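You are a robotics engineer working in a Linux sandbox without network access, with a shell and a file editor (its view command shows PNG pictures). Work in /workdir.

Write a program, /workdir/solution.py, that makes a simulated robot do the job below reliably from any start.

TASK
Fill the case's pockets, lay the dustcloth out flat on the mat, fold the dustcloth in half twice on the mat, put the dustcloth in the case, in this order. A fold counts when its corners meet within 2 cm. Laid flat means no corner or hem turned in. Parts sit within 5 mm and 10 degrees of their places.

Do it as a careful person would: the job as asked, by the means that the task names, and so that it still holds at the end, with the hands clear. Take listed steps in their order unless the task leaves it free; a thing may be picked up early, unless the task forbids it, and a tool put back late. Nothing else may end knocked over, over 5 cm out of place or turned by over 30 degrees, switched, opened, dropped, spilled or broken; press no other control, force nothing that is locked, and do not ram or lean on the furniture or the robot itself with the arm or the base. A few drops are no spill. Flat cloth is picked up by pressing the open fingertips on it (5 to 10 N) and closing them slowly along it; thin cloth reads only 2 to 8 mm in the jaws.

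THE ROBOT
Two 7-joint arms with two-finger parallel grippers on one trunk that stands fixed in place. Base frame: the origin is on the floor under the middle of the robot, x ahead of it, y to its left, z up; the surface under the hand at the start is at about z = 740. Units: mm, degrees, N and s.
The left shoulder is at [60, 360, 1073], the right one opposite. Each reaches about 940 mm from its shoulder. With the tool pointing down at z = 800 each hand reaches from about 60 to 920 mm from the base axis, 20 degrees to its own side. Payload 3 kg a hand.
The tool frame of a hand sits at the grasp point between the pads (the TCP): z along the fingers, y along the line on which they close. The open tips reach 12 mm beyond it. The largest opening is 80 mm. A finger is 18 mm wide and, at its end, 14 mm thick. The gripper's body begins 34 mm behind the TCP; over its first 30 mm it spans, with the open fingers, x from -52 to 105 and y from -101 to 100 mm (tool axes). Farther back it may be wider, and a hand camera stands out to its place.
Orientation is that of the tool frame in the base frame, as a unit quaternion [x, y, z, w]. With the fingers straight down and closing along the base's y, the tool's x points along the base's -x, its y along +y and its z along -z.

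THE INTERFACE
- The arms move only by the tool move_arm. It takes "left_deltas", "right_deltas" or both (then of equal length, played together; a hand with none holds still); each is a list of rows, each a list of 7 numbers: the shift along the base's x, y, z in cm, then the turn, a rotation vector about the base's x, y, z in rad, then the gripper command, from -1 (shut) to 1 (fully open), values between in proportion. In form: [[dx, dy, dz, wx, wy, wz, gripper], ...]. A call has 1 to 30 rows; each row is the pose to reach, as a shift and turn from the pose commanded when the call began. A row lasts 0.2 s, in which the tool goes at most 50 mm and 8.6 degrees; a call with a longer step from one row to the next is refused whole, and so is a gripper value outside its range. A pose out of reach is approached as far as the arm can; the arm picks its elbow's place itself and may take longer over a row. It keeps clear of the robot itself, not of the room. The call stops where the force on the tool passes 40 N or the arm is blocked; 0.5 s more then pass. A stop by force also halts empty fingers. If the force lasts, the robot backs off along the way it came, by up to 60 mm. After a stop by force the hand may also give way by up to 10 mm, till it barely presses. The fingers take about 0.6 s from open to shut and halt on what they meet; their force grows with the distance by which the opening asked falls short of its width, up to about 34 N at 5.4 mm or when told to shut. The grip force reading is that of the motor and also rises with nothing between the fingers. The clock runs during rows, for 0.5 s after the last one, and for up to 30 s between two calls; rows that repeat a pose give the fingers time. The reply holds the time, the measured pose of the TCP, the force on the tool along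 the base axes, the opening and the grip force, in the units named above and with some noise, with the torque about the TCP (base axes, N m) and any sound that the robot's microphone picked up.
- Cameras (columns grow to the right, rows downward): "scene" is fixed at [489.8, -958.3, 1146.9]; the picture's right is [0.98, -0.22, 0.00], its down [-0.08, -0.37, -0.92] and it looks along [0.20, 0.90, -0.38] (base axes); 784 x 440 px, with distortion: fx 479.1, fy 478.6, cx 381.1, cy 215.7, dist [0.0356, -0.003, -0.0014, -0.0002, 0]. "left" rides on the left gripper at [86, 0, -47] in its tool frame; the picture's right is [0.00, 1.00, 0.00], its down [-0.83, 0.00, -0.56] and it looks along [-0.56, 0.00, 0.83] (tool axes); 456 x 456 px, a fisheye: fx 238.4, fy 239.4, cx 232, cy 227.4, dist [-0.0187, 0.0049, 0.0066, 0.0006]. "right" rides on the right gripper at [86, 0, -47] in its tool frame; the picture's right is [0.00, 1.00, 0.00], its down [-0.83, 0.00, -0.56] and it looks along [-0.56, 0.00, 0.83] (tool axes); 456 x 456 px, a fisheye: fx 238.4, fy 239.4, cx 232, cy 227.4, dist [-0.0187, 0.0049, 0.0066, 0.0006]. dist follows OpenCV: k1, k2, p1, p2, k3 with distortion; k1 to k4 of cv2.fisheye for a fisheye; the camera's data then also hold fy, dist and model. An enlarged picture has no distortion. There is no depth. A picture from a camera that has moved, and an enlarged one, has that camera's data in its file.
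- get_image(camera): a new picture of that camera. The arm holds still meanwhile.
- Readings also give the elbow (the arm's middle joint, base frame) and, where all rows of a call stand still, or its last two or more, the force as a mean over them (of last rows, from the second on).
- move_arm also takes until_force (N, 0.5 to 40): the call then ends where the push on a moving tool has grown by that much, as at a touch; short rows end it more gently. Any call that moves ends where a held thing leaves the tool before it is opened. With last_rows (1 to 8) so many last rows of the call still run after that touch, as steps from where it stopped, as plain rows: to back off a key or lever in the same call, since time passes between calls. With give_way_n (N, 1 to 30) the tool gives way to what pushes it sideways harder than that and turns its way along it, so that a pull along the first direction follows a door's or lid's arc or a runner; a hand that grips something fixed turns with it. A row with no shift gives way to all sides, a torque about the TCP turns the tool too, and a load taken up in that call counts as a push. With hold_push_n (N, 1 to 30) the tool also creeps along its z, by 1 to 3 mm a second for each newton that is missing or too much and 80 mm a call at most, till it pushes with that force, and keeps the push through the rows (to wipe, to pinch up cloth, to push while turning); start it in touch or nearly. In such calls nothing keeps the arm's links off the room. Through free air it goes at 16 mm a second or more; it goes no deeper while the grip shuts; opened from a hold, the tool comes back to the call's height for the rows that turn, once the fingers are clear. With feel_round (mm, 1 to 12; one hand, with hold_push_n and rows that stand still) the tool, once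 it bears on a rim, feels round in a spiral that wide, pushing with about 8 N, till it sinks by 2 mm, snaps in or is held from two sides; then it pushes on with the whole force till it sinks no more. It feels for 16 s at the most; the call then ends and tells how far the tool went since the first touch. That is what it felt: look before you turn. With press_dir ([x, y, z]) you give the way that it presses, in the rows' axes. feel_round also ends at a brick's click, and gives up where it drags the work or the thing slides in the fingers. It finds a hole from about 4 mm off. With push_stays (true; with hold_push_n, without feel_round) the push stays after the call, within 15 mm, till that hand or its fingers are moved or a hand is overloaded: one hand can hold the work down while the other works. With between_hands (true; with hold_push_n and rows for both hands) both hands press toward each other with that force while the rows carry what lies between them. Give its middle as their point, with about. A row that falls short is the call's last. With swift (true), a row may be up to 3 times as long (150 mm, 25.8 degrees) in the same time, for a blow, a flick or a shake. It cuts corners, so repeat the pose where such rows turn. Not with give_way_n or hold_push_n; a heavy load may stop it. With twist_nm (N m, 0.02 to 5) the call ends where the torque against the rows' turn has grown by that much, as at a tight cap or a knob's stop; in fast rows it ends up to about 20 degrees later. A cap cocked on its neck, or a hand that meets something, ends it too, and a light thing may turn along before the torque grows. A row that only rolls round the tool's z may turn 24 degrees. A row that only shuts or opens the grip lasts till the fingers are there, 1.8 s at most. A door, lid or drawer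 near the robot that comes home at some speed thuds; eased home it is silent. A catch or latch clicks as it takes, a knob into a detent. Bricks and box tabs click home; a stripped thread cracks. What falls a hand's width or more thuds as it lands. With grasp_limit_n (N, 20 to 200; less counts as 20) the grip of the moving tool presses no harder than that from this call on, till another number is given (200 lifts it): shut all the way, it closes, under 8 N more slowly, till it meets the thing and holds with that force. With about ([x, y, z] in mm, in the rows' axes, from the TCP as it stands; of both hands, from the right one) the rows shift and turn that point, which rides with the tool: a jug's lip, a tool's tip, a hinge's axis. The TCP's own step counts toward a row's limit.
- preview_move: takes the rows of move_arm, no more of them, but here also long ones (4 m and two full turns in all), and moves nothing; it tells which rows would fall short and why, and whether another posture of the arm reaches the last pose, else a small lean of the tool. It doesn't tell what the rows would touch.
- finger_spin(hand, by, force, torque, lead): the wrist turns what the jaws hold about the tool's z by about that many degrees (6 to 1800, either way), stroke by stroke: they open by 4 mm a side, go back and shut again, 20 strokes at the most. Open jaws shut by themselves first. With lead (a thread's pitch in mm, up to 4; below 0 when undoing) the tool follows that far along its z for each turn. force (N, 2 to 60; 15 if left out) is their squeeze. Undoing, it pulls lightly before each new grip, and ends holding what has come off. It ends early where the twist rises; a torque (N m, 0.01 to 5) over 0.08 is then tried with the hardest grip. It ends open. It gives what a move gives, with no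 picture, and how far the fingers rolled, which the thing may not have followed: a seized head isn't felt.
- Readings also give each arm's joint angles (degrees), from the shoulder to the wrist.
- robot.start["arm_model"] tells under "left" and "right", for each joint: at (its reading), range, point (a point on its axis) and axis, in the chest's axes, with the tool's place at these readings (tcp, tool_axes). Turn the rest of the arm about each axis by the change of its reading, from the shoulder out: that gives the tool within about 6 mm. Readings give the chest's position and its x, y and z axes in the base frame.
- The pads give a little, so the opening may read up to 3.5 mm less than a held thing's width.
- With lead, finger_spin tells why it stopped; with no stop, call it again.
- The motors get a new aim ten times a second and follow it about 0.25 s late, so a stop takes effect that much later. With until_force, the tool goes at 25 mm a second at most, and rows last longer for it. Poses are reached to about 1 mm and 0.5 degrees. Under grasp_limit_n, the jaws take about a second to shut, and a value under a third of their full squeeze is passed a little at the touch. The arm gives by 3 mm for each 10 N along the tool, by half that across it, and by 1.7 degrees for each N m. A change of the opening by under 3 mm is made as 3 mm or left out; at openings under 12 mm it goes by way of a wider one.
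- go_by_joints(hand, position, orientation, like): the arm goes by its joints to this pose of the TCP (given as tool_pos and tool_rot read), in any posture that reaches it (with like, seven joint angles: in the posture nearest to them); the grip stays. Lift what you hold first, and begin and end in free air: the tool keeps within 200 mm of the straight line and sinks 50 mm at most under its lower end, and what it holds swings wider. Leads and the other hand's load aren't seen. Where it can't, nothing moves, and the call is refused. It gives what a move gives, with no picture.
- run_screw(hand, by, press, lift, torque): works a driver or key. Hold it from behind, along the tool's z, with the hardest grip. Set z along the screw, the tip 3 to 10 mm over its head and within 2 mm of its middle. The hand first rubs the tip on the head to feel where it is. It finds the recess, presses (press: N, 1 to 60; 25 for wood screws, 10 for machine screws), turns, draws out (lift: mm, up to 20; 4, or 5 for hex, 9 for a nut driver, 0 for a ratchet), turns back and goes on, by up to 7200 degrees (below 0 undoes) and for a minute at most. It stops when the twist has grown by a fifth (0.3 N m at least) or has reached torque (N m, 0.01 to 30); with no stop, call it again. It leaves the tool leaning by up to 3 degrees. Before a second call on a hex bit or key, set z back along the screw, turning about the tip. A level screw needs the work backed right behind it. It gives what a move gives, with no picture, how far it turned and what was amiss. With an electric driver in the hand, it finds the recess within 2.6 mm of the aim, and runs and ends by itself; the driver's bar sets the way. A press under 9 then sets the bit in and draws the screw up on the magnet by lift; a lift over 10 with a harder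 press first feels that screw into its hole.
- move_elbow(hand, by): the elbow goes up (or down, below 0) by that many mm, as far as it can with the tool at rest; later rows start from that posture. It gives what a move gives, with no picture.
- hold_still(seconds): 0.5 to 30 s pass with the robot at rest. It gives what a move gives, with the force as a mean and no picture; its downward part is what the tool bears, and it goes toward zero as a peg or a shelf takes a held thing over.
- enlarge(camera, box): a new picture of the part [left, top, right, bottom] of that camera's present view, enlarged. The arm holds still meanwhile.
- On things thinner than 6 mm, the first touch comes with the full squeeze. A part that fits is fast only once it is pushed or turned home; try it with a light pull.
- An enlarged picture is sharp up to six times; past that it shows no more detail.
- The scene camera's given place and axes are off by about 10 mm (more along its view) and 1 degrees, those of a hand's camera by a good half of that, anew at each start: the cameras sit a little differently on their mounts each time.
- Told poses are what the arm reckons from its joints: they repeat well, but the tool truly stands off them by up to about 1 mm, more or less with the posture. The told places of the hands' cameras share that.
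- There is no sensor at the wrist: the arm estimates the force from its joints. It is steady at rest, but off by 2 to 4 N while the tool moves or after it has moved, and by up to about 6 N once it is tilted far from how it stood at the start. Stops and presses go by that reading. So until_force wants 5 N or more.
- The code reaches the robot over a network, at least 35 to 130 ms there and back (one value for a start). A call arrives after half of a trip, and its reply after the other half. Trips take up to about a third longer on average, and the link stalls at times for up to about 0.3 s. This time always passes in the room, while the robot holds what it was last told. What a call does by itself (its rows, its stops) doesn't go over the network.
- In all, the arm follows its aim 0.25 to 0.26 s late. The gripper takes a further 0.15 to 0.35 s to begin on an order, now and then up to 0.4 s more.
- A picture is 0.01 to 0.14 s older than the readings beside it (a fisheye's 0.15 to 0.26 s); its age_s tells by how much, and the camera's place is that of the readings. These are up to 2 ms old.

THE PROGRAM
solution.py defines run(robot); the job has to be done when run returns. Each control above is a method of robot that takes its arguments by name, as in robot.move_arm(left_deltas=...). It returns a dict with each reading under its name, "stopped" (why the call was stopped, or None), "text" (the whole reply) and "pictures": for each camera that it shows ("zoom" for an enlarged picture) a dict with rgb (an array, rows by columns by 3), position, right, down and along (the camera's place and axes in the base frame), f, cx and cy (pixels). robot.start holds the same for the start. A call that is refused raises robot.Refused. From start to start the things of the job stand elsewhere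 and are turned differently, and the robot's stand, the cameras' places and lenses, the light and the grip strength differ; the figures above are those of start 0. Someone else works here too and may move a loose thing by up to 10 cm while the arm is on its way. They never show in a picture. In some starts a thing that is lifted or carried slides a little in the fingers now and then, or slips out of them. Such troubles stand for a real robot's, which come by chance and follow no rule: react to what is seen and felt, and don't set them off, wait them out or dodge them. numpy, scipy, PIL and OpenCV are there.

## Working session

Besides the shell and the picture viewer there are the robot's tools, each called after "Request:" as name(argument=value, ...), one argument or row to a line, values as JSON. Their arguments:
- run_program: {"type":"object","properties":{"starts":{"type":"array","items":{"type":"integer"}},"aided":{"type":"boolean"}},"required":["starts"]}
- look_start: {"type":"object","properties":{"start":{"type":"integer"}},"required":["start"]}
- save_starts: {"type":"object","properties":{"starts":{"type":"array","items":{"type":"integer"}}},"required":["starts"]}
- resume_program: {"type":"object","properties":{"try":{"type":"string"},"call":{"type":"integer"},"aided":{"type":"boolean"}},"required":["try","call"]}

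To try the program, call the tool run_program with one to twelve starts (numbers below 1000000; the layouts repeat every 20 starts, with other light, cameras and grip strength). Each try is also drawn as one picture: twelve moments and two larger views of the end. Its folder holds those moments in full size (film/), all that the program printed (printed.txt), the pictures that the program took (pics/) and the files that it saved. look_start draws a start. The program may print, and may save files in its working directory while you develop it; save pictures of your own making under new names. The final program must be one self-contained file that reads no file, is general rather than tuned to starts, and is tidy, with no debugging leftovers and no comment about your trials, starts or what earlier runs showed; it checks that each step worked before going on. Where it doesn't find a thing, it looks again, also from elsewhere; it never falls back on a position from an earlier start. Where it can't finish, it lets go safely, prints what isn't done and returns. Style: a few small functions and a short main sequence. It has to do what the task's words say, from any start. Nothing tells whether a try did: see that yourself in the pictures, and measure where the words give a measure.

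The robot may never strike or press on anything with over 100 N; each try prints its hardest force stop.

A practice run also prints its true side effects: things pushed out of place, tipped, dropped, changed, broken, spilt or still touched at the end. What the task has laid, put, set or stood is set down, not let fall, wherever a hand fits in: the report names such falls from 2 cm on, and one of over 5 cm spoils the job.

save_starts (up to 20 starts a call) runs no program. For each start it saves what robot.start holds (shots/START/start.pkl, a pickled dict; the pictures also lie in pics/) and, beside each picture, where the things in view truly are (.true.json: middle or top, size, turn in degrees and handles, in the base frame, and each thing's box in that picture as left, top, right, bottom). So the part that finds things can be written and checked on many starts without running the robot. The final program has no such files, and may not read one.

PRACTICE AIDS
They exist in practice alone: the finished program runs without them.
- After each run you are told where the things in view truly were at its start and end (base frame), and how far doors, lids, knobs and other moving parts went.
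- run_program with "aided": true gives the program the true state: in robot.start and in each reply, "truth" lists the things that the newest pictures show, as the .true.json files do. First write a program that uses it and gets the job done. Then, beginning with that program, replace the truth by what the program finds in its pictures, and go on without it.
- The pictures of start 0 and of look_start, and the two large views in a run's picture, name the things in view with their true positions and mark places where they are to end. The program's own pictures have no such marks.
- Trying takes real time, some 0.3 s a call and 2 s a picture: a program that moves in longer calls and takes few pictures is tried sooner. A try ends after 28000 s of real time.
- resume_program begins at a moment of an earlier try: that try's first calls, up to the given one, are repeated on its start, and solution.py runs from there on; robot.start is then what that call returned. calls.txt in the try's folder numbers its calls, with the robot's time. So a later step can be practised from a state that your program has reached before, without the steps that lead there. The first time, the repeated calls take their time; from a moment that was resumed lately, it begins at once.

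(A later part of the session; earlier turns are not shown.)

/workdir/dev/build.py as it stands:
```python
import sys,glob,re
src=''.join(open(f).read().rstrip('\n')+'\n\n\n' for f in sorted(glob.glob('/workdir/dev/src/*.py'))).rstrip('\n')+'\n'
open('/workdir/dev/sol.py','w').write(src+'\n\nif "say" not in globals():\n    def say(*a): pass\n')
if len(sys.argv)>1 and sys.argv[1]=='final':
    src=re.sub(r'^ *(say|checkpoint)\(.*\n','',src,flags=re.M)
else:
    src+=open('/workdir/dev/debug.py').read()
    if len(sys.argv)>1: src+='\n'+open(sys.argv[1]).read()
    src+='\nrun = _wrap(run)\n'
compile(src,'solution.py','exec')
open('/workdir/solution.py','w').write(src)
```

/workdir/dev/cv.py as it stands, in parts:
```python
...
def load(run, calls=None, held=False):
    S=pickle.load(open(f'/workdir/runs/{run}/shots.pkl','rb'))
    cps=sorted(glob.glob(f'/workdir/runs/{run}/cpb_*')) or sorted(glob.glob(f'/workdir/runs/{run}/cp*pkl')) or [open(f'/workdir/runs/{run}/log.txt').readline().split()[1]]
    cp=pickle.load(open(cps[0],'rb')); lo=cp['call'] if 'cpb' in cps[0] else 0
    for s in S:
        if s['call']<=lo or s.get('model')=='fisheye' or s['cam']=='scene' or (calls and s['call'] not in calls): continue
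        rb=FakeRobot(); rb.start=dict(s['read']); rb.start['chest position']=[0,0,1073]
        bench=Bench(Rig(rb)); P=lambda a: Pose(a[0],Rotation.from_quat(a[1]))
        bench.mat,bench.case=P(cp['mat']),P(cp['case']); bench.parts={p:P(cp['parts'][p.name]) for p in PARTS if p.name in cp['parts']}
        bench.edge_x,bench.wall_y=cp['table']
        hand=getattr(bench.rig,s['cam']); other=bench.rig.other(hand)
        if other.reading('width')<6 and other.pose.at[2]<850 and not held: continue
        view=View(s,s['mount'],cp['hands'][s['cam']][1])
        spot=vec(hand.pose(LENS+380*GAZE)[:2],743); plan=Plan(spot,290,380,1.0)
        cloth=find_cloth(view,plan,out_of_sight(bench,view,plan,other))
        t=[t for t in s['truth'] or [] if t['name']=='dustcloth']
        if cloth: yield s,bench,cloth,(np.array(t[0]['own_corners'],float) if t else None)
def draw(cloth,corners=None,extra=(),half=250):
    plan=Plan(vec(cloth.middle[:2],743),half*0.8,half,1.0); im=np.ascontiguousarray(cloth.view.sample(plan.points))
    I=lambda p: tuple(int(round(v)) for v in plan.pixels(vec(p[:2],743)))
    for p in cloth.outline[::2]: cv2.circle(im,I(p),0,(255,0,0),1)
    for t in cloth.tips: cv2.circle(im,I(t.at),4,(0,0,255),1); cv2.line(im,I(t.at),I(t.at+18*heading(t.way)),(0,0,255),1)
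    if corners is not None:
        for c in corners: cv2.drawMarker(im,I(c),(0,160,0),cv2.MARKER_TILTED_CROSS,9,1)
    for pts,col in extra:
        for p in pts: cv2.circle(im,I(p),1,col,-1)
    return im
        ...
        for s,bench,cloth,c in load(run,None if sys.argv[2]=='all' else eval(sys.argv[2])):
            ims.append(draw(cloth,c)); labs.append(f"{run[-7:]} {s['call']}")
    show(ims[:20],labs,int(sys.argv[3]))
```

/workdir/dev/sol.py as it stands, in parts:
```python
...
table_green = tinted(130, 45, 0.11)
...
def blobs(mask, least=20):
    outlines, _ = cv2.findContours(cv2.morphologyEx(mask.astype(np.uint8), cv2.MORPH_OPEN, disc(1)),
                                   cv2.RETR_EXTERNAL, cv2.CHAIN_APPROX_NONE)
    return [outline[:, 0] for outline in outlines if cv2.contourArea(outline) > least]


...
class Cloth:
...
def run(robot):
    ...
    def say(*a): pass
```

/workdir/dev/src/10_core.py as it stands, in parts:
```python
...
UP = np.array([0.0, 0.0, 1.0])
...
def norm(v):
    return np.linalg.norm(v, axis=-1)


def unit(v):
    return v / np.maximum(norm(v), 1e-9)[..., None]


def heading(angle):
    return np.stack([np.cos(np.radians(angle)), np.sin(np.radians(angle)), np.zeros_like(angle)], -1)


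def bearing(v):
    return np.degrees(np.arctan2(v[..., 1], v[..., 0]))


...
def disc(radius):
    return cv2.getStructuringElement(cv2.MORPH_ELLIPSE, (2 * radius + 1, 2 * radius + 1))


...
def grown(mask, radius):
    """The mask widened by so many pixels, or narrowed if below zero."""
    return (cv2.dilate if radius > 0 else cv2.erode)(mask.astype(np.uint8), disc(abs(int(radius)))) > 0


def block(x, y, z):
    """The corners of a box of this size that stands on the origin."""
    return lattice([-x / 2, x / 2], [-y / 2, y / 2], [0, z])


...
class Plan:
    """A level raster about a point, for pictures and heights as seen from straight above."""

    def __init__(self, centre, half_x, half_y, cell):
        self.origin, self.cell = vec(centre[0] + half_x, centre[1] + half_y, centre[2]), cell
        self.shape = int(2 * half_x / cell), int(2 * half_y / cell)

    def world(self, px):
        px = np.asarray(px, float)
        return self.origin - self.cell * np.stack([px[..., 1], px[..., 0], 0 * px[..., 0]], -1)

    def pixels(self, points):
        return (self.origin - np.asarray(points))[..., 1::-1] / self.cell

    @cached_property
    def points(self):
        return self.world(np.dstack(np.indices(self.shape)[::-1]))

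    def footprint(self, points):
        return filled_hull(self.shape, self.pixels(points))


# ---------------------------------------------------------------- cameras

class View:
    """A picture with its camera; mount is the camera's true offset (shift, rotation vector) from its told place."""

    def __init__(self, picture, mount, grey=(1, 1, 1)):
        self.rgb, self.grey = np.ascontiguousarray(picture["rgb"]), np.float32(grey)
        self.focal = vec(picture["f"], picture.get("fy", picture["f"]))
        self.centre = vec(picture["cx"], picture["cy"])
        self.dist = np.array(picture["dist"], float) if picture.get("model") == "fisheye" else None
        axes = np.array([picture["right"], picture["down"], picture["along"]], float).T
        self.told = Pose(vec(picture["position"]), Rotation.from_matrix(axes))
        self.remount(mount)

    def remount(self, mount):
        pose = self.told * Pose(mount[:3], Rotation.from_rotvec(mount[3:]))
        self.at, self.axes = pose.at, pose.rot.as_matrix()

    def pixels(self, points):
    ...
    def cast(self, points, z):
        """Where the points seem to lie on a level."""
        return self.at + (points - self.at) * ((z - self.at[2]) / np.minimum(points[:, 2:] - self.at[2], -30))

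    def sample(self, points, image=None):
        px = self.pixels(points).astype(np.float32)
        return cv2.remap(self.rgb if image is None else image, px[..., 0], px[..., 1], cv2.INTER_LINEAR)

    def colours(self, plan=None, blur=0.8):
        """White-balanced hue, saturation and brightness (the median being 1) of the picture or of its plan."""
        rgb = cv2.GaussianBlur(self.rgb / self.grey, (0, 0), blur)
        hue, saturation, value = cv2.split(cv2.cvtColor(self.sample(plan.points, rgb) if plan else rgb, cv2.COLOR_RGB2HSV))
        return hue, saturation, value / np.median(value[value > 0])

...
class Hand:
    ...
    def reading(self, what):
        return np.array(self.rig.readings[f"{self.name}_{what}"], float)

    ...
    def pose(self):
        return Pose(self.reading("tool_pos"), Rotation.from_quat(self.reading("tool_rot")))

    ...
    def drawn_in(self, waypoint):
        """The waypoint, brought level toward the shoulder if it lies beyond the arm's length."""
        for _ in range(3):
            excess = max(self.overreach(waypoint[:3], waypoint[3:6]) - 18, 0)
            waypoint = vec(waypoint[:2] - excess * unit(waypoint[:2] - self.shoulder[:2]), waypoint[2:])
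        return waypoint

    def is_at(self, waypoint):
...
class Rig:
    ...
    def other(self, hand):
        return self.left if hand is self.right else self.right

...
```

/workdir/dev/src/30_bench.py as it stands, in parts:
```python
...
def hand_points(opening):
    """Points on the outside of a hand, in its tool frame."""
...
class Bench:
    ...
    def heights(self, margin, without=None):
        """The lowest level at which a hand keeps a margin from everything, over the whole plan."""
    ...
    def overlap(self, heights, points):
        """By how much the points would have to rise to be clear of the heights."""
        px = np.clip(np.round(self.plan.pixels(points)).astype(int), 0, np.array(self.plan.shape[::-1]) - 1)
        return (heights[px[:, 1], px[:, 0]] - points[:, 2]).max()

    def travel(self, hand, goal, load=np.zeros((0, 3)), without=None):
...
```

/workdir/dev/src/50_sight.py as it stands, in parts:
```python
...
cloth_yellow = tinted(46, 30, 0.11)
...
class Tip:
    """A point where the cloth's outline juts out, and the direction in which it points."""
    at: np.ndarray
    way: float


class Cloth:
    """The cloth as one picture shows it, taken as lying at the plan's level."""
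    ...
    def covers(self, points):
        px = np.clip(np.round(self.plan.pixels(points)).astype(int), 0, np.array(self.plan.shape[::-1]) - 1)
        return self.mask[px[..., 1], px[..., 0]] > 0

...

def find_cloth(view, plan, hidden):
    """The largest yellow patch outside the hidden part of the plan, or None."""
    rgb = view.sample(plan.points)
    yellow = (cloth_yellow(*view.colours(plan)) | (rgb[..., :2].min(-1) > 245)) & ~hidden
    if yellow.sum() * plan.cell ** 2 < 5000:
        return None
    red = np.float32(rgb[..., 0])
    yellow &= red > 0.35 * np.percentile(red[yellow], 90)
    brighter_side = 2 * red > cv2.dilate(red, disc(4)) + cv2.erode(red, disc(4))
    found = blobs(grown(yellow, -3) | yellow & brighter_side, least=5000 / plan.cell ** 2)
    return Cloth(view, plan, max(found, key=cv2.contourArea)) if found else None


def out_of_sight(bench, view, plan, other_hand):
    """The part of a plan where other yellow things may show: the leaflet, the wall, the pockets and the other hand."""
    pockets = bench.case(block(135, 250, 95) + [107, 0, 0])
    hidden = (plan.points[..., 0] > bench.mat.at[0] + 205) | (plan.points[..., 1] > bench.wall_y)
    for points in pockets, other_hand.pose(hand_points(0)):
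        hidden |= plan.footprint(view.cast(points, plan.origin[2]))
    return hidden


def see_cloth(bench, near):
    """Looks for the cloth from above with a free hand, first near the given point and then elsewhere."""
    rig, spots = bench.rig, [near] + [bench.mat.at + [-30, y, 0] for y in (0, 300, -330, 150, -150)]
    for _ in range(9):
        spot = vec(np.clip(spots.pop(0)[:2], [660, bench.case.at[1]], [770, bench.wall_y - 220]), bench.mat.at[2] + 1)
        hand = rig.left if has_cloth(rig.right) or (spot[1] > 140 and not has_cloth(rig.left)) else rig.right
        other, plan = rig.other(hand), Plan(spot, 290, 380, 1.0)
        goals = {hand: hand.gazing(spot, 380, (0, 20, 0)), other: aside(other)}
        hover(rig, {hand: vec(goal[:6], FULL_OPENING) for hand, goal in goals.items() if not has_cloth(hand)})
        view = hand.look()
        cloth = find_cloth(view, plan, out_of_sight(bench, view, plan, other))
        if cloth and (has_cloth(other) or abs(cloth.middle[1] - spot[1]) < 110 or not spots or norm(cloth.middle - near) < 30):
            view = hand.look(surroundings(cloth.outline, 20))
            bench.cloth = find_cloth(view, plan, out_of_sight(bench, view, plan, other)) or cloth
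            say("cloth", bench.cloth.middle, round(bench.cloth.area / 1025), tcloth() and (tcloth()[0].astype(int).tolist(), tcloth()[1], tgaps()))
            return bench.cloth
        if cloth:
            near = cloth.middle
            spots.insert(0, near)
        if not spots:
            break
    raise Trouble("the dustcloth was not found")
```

View /tmp/a.png

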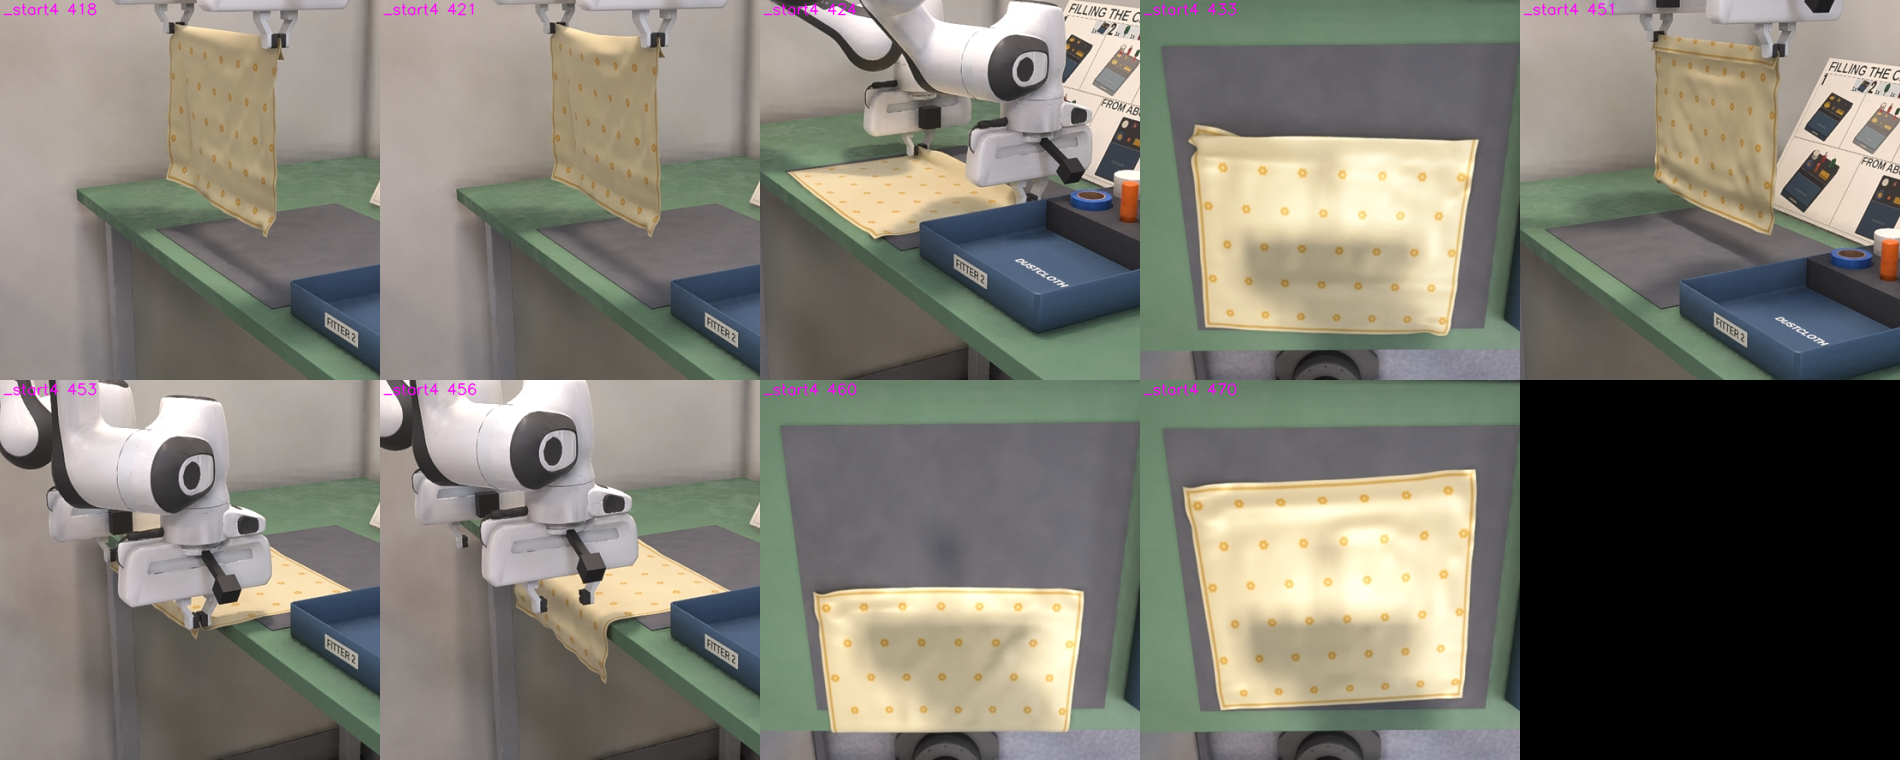

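```bash
cd /workdir && python3 - <<'EOF'
import re
def sub(path, old, new):
    s=open(path).read(); assert s.count(old)==1,(path,old,s.count(old)); open(path,'w').write(s.replace(old,new))
sub('dev/src/10_core.py','''        for _ in range(3):
            if abs(self.reading("joint angles")[2]) > 10:
                self.rig.readings, self.rig.rested = self.rig.robot.move_elbow(hand=self.name, by=200), False
                say("elbow", self.name, self.reading("joint angles"))
''','''        sideways = unit(np.cross(UP, self.pose(-207 * UP) - self.shoulder))
        if abs((self.reading("elbow") - self.shoulder) @ sideways) > 60:
            say("elbow", self.name, (self.reading("elbow") - self.shoulder) @ sideways)
            self.rig.readings, self.rig.rested = self.rig.robot.move_elbow(hand=self.name, by=200), False
            say("elbow", self.name, (self.reading("elbow") - self.shoulder) @ sideways, self.reading("joint angles"))
''')
sub('dev/src/50_sight.py','''    """A point where the cloth's outline juts out, and the direction in which it points."""
    at: np.ndarray
    way: float
''','''    """A point where the cloth's outline juts out, the direction in which it points, and how like a corner it looks."""
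    at: np.ndarray
    way: float
    likeness: float
''')
sub('dev/src/50_sight.py','''    @cached_property
    def tips(self):
        ahead, behind = (unit(np.roll(self.outline, step, 0) - self.outline) for step in (-18, 18))
        inward = unit(ahead + behind)
        sharpness = np.where(self.covers(self.outline + 6 * inward), (ahead * behind).sum(1), -1)
        sharpest = (sharpness == maximum_filter1d(sharpness, 21, mode="wrap")) & (sharpness > -0.62)
        return [Tip(at, bearing(-way)) for at, way in zip(self.outline[sharpest], inward[sharpest])]

    def hem_between(self, one, other):
        """The share of the way between two tips along which the hem's stripe can be followed, and that course."""
        along, steps = unit(other.at - one.at), np.arange(15, norm(other.at - one.at) - 15, 2.0)
        offsets = np.arange(-45.0, 46)
        band = one.at + steps[:, None, None] * along + offsets[:, None] * np.cross(UP, along)
        rgb = cv2.GaussianBlur(self.view.sample(band) / self.view.grey, (0, 0), 0.7)
        pale = rgb[..., 2] / np.maximum(rgb[..., 0], 1e-3)
        stripe = np.clip((np.minimum(np.roll(pale, 4, 1), np.roll(pale, -4, 1)) - pale - 0.03) / 0.05, 0, 1)
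        totals = [np.where(np.abs(offsets) < 18, stripe[0], -np.inf)]
        for row in stripe[1:] * self.covers(band[1:]):
''','''    @cached_property
    def stripes(self):
        """Where the plan shows the darker stripe that runs along the hems, from 0 to 1."""
        rgb = cv2.GaussianBlur(self.view.sample(self.plan.points) / self.view.grey, (0, 0), 0.7)
        dip = cv2.morphologyEx(rgb[..., 2] / np.maximum(rgb[..., 0], 1e-3), cv2.MORPH_BLACKHAT, disc(4))
        return np.clip((dip - 0.04) / 0.05, 0, 1) * self.mask

    @cached_property
    def tips(self):
        ahead, behind = (unit(np.roll(self.outline, step, 0) - self.outline) for step in (-18, 18))
        inward = unit(ahead + behind)
        sharpness = np.where(self.covers(self.outline + 6 * inward), (ahead * behind).sum(1), -1)
        hemmed = self.plan.read(cv2.dilate(self.stripes, disc(9)), self.outline)
        hemmed = np.min([np.mean([np.roll(hemmed, side * step) for step in range(6, 24)], 0) for side in (1, -1)], 0)
        sharpest = (sharpness == maximum_filter1d(sharpness, 21, mode="wrap")) & (sharpness > -0.8)
        return [Tip(self.outline[i], bearing(-inward[i]), hemmed[i] - abs(sharpness[i]) / 2) for i in np.flatnonzero(sharpest)]

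    def hem_between(self, one, other):
        """The share of the way between two tips along which the hem's stripe can be followed, and that course."""
        along, steps = unit(other.at - one.at), np.arange(15, norm(other.at - one.at) - 15, 2.0)
        offsets = np.arange(-34.0, 35)
        band = one.at + steps[:, None, None] * along + offsets[:, None] * np.cross(UP, along)
        stripe = self.plan.read(self.stripes, band)
        totals = [np.where(np.abs(offsets) < 18, stripe[0], -np.inf)]
        for row in stripe[1:]:
''')
sub('dev/src/50_sight.py','''        px = np.clip(np.round(self.plan.pixels(points)).astype(int), 0, np.array(self.plan.shape[::-1]) - 1)
        return self.mask[px[..., 1], px[..., 0]] > 0
''','''        return self.plan.read(self.mask, points) > 0
''')
sub('dev/src/30_bench.py','''        px = np.clip(np.round(self.plan.pixels(points)).astype(int), 0, np.array(self.plan.shape[::-1]) - 1)
        return (heights[px[:, 1], px[:, 0]] - points[:, 2]).max()
''','''        return (self.plan.read(heights, points) - points[:, 2]).max()
''')
sub('dev/src/10_core.py','''    def footprint(self, points):
''','''    def read(self, raster, points):
        px = np.clip(np.round(self.pixels(points)).astype(int), 0, np.array(self.shape[::-1]) - 1)
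        return raster[px[..., 1], px[..., 0]]

    def footprint(self, points):
''')
s=open('dev/src/50_sight.py').read()
a=s.index('def find_cloth'); b=s.index('def see_cloth')
s=s[:a]+'''def out_of_sight(bench, view, plan, other_hand):
    """The part of a plan where other yellow things may show: the leaflet, the wall, the pockets and the other hand."""
    pockets = bench.case(block(135, 250, 95) + [107, 0, 0])
    hidden = (plan.points[..., 0] > bench.mat.at[0] + 205) | (plan.points[..., 1] > bench.wall_y)
    for points in pockets, other_hand.pose(hand_points(0)):
        hidden |= plan.footprint(view.cast(points, plan.origin[2]))
    return hidden


def find_cloth(bench, view, plan, other_hand):
    """The largest yellow patch, with those parts of it that the light has bleached; or None."""
    red, shown = np.float32(view.sample(plan.points)[..., 0]), ~out_of_sight(bench, view, plan, other_hand)
    yellow = cloth_yellow(*view.colours(plan)) & shown
    if yellow.sum() * plan.cell ** 2 < 3000:
        return None
    bright, on_table = np.percentile(red[yellow], 90), shown & (red > 0) & (plan.points[..., 0] > bench.edge_x + 3)
    bleached = on_table & (red > max(0.8 * bright, 1.15 * np.percentile(red[on_table & ~yellow], 40))) & ~table_green(*view.colours(plan))
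    patch = yellow & (red > 0.35 * bright) | bleached
    brighter_side = 2 * red > cv2.dilate(red, disc(4)) + cv2.erode(red, disc(4))
    found = blobs(grown(patch, -3) | patch & brighter_side, least=5000 / plan.cell ** 2)
    return Cloth(view, plan, max(found, key=cv2.contourArea)) if found else None


'''+s[b:]
s=s.replace('find_cloth(view, plan, out_of_sight(bench, view, plan, other))','find_cloth(bench, view, plan, other)')
open('dev/src/50_sight.py','w').write(s)
sub('dev/cv.py','find_cloth(view,plan,out_of_sight(bench,view,plan,other))','find_cloth(bench,view,plan,other)')
sub('dev/cv.py',"cv2.line(im,I(t.at),I(t.at+18*heading(t.way)),(0,0,255),1)","cv2.line(im,I(t.at),I(t.at+18*heading(t.way)),(0,0,255),1); cv2.putText(im,'%.1f'%t.likeness,I(t.at+24*heading(t.way)+[0,10,0]),0,0.4,(255,255,255),1)")
sub('dev/cv.py',"            ims.append(draw(cloth,c));","""            extra=[]
            for ends in combinations(sorted(cloth.tips,key=lambda t:-t.at[1]),2):
                span=ends[0].at-ends[1].at
                if 290<norm(span)<370 and span[1]>0.55*norm(span):
                    sh,course=cloth.hem_between(*ends)
                    if sh>0.55: print(run[-7:],s['call'],ends[0].at[:2].round(),ends[1].at[:2].round(),round(norm(span)),round(float(sh),2),round(ends[0].likeness,1),round(ends[1].likeness,1))
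                    if sh>0.7: extra.append((course[::4],(255,0,255)))
            ims.append(draw(cloth,c,extra));""")
EOF
python3 dev/build.py && python3 dev/cv.py 110_start1,110_start5,110_start2,110_start0 "[221,269,239,342,373,429,634,675,701,319,384,565,338,355,372,462,708,499]" 4
```

```text
_start1 373 [704.  20.] [ 581. -247.] 294 0.67 1.0 0.1
_start1 373 [704.  20.] [ 591. -260.] 302 0.66 1.0 0.9
_start1 373 [704.  20.] [ 571. -278.] 326 0.65 1.0 0.9
_start1 429 [555. 162.] [771. -64.] 313 0.97 -0.0 1.0
_start1 429 [760.   6.] [ 568. -277.] 342 0.75 1.0 0.6
_start1 429 [771. -64.] [ 568. -277.] 294 1.0 1.0 0.6
_start1 634 [734.  10.] [ 571. -256.] 312 0.99 0.8 0.4
_start1 675 [707.  25.] [ 522. -227.] 313 0.81 0.6 0.3
_start1 675 [707.  25.] [ 511. -258.] 345 0.88 0.6 0.3
_start1 675 [707.  25.] [ 556. -274.] 335 0.9 0.6 0.7
_start1 675 [711. -20.] [ 511. -258.] 311 0.94 0.6 0.3
_start1 675 [711. -20.] [ 556. -274.] 297 0.97 0.6 0.7
_start1 701 [727. 180.] [ 731. -135.] 315 0.98 0.9 0.7
_start5 319 [764.  44.] [ 612. -255.] 335 0.66 -0.1 0.9
_start5 338 [765.  45.] [ 613. -254.] 335 0.7 -0.1 0.9
_start5 384 [524. 134.] [ 531. -208.] 342 0.92 0.6 0.8
_start5 384 [787. 128.] [ 728. -181.] 315 1.0 0.7 0.9
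_start5 565 [584. 218.] [761. -68.] 336 1.0 0.4 0.9
_start5 565 [755.  24.] [ 556. -222.] 315 0.67 0.9 0.4
_start2 338 [602. 179.] [749. -77.] 296 0.99 1.0 0.9
_start2 338 [567. 163.] [749. -77.] 302 0.94 -0.2 0.9
_start2 338 [730.   7.] [ 557. -264.] 321 0.65 0.8 0.5
_start2 355 [518. 161.] [ 522. -198.] 358 0.97 0.6 0.9
_start2 355 [766. 153.] [ 785. -197.] 351 1.0 0.8 0.9
_start0 372 [760.  17.] [ 592. -249.] 314 0.86 0.9 0.5
_start0 462 [574. 211.] [725. -86.] 334 0.98 0.5 0.8
_start0 462 [730.  -6.] [ 548. -249.] 304 0.83 0.8 0.5
_start0 499 [524. 144.] [ 507. -192.] 337 0.95 0.6 0.2
_start0 499 [524. 134.] [ 507. -192.] 327 0.95 0.6 0.2
_start0 499 [742. 108.] [ 748. -219.] 327 1.0 0.7 0.9
_start0 708 [759.  12.] [ 577. -274.] 339 0.8 1.0 0.4
```

View /tmp/a.png

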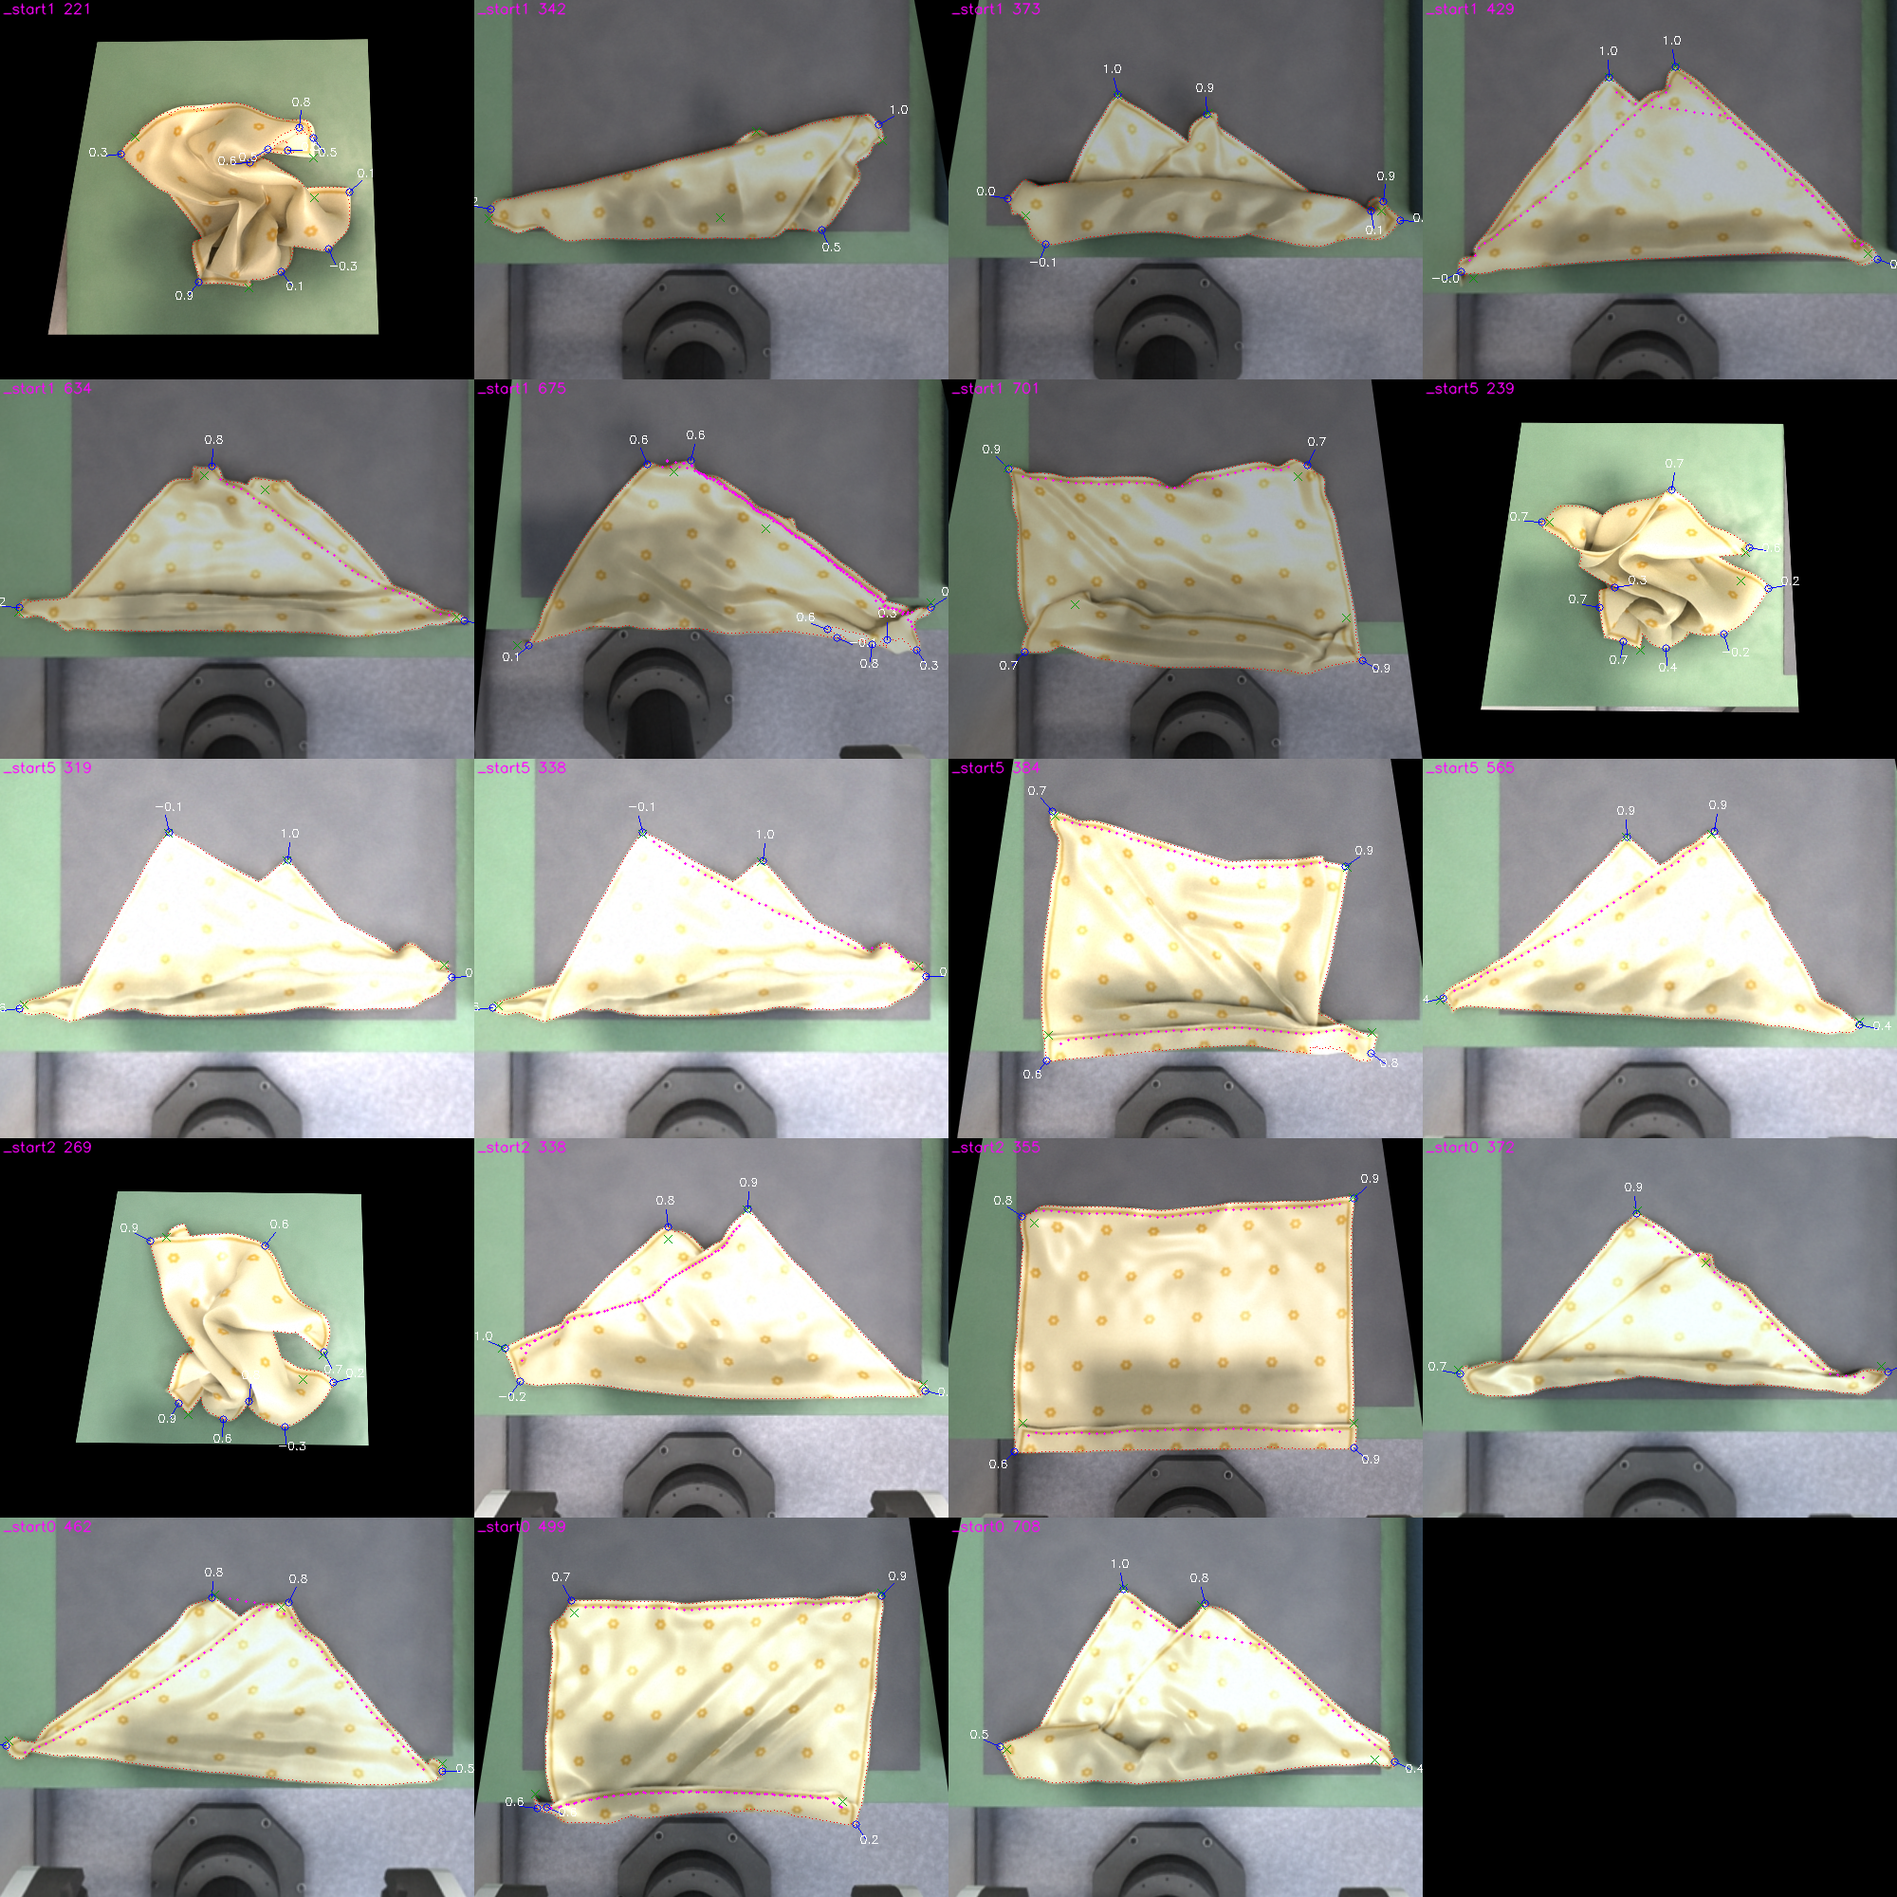

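```bash
cd /workdir && python3 - <<'EOF'
import pickle,numpy as np
for run in ('110_start5','110_start1'):
    S=pickle.load(open(f'runs/{run}/shots.pkl','rb'))
    for s in S:
        if 200<s['call']<470 and s['cam']=='right':
            g=s['rgb'].astype(float); lin=(g/255)**2.2
            print(run,s['call'],s.get('model'),s['rgb'].shape,round(s['f']),'mean',g.mean().round(),'lin',lin.mean().round(3),'med',np.median(g),'p95',np.percentile(g,95),'max',g.max())
EOF
```

```text
110_start5 203 None (456, 456, 3) 840 mean 124.0 lin 0.251 med 109.0 p95 253.0 max 255.0
110_start5 206 fisheye (456, 456, 3) 238 mean 128.0 lin 0.266 med 134.0 p95 196.0 max 255.0
110_start5 212 None (456, 456, 3) 1288 mean 109.0 lin 0.158 med 110.0 p95 119.0 max 210.0
110_start5 215 None (456, 456, 3) 518 mean 152.0 lin 0.345 med 167.0 p95 188.0 max 255.0
110_start5 231 None (456, 456, 3) 884 mean 108.0 lin 0.172 med 101.0 p95 177.0 max 255.0
110_start5 255 fisheye (456, 456, 3) 238 mean 129.0 lin 0.282 med 130.0 p95 227.0 max 255.0
110_start5 256 None (456, 456, 3) 357 mean 151.0 lin 0.352 med 143.0 p95 247.0 max 255.0
110_start5 273 fisheye (456, 456, 3) 238 mean 129.0 lin 0.281 med 130.0 p95 223.0 max 255.0
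110_start5 274 None (456, 456, 3) 354 mean 167.0 lin 0.434 med 164.0 p95 254.0 max 255.0
110_start5 292 fisheye (456, 456, 3) 238 mean 148.0 lin 0.373 med 150.0 p95 253.0 max 255.0
110_start5 293 None (456, 456, 3) 320 mean 154.0 lin 0.361 med 152.0 p95 231.0 max 255.0
110_start5 309 fisheye (456, 456, 3) 238 mean 151.0 lin 0.388 med 152.0 p95 254.0 max 255.0
110_start5 318 fisheye (456, 456, 3) 238 mean 142.0 lin 0.341 med 141.0 p95 244.0 max 255.0
110_start5 319 None (456, 456, 3) 264 mean 181.0 lin 0.503 med 175.0 p95 255.0 max 255.0
110_start5 337 fisheye (456, 456, 3) 238 mean 147.0 lin 0.367 med 146.0 p95 252.0 max 255.0
110_start5 338 None (456, 456, 3) 262 mean 176.0 lin 0.476 med 170.0 p95 254.0 max 255.0
110_start5 356 fisheye (456, 456, 3) 238 mean 143.0 lin 0.346 med 142.0 p95 246.0 max 255.0
110_start5 357 None (456, 456, 3) 262 mean 168.0 lin 0.433 med 162.0 p95 254.0 max 255.0
110_start5 383 fisheye (456, 456, 3) 238 mean 152.0 lin 0.393 med 151.0 p95 254.0 max 255.0
110_start5 384 None (456, 456, 3) 378 mean 166.0 lin 0.434 med 143.0 p95 255.0 max 255.0
110_start5 402 fisheye (456, 456, 3) 238 mean 137.0 lin 0.32 med 136.0 p95 238.0 max 255.0
110_start5 403 None (456, 456, 3) 346 mean 167.0 lin 0.435 med 152.0 p95 255.0 max 255.0
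110_start5 428 fisheye (456, 456, 3) 238 mean 139.0 lin 0.331 med 139.0 p95 244.0 max 255.0
110_start5 429 None (456, 456, 3) 331 mean 173.0 lin 0.463 med 167.0 p95 255.0 max 255.0
110_start5 454 fisheye (456, 456, 3) 238 mean 136.0 lin 0.313 med 136.0 p95 236.0 max 255.0
110_start5 455 None (456, 456, 3) 375 mean 165.0 lin 0.433 med 163.0 p95 254.0 max 255.0
110_start1 210 None (456, 456, 3) 851 mean 54.0 lin 0.039 med 49.0 p95 98.0 max 148.0
110_start1 246 fisheye (456, 456, 3) 238 mean 67.0 lin 0.067 med 67.0 p95 120.0 max 174.0
110_start1 247 None (456, 456, 3) 412 mean 107.0 lin 0.168 med 102.0 p95 182.0 max 206.0
110_start1 271 fisheye (456, 456, 3) 238 mean 69.0 lin 0.074 med 69.0 p95 127.0 max 179.0
110_start1 272 None (456, 456, 3) 327 mean 95.0 lin 0.13 med 91.0 p95 162.0 max 193.0
110_start1 299 fisheye (456, 456, 3) 238 mean 70.0 lin 0.075 med 70.0 p95 127.0 max 181.0
110_start1 300 None (456, 456, 3) 357 mean 93.0 lin 0.124 med 88.0 p95 162.0 max 185.0
110_start1 309 fisheye (456, 456, 3) 238 mean 77.0 lin 0.092 med 77.0 p95 133.0 max 191.0
110_start1 310 None (456, 456, 3) 316 mean 107.0 lin 0.164 med 99.0 p95 182.0 max 203.0
110_start1 324 fisheye (456, 456, 3) 238 mean 75.0 lin 0.09 med 75.0 p95 139.0 max 190.0
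110_start1 325 None (456, 456, 3) 315 mean 95.0 lin 0.129 med 88.0 p95 165.0 max 186.0
110_start1 338 fisheye (456, 456, 3) 238 mean 74.0 lin 0.082 med 74.0 p95 123.0 max 186.0
110_start1 341 fisheye (456, 456, 3) 238 mean 76.0 lin 0.088 med 76.0 p95 130.0 max 194.0
110_start1 342 None (456, 456, 3) 310 mean 101.0 lin 0.143 med 96.0 p95 153.0 max 195.0
110_start1 355 fisheye (456, 456, 3) 238 mean 77.0 lin 0.094 med 76.0 p95 143.0 max 196.0
110_start1 356 None (456, 456, 3) 321 mean 98.0 lin 0.142 med 91.0 p95 174.0 max 192.0
110_start1 369 fisheye (456, 456, 3) 238 mean 75.0 lin 0.086 med 75.0 p95 126.0 max 189.0
110_start1 372 fisheye (456, 456, 3) 238 mean 70.0 lin 0.074 med 70.0 p95 120.0 max 179.0
110_start1 373 None (456, 456, 3) 319 mean 96.0 lin 0.13 med 91.0 p95 150.0 max 190.0
110_start1 386 fisheye (456, 456, 3) 238 mean 72.0 lin 0.079 med 72.0 p95 129.0 max 184.0
110_start1 387 None (456, 456, 3) 371 mean 99.0 lin 0.144 med 95.0 p95 171.0 max 194.0
110_start1 402 fisheye (456, 456, 3) 238 mean 72.0 lin 0.082 med 71.0 p95 134.0 max 183.0
110_start1 403 None (456, 456, 3) 328 mean 100.0 lin 0.15 med 93.0 p95 176.0 max 193.0
110_start1 419 fisheye (456, 456, 3) 238 mean 77.0 lin 0.093 med 75.0 p95 139.0 max 186.0
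110_start1 428 fisheye (456, 456, 3) 238 mean 81.0 lin 0.106 med 79.0 p95 153.0 max 198.0
110_start1 429 None (456, 456, 3) 274 mean 104.0 lin 0.158 med 96.0 p95 182.0 max 197.0
110_start1 444 fisheye (456, 456, 3) 238 mean 68.0 lin 0.07 med 67.0 p95 120.0 max 170.0
110_start1 445 None (456, 456, 3) 422 mean 107.0 lin 0.167 med 95.0 p95 178.0 max 191.0
110_start1 464 fisheye (456, 456, 3) 238 mean 73.0 lin 0.082 med 73.0 p95 132.0 max 187.0
110_start1 465 None (456, 456, 3) 386 mean 105.0 lin 0.165 med 99.0 p95 179.0 max 200.0
```

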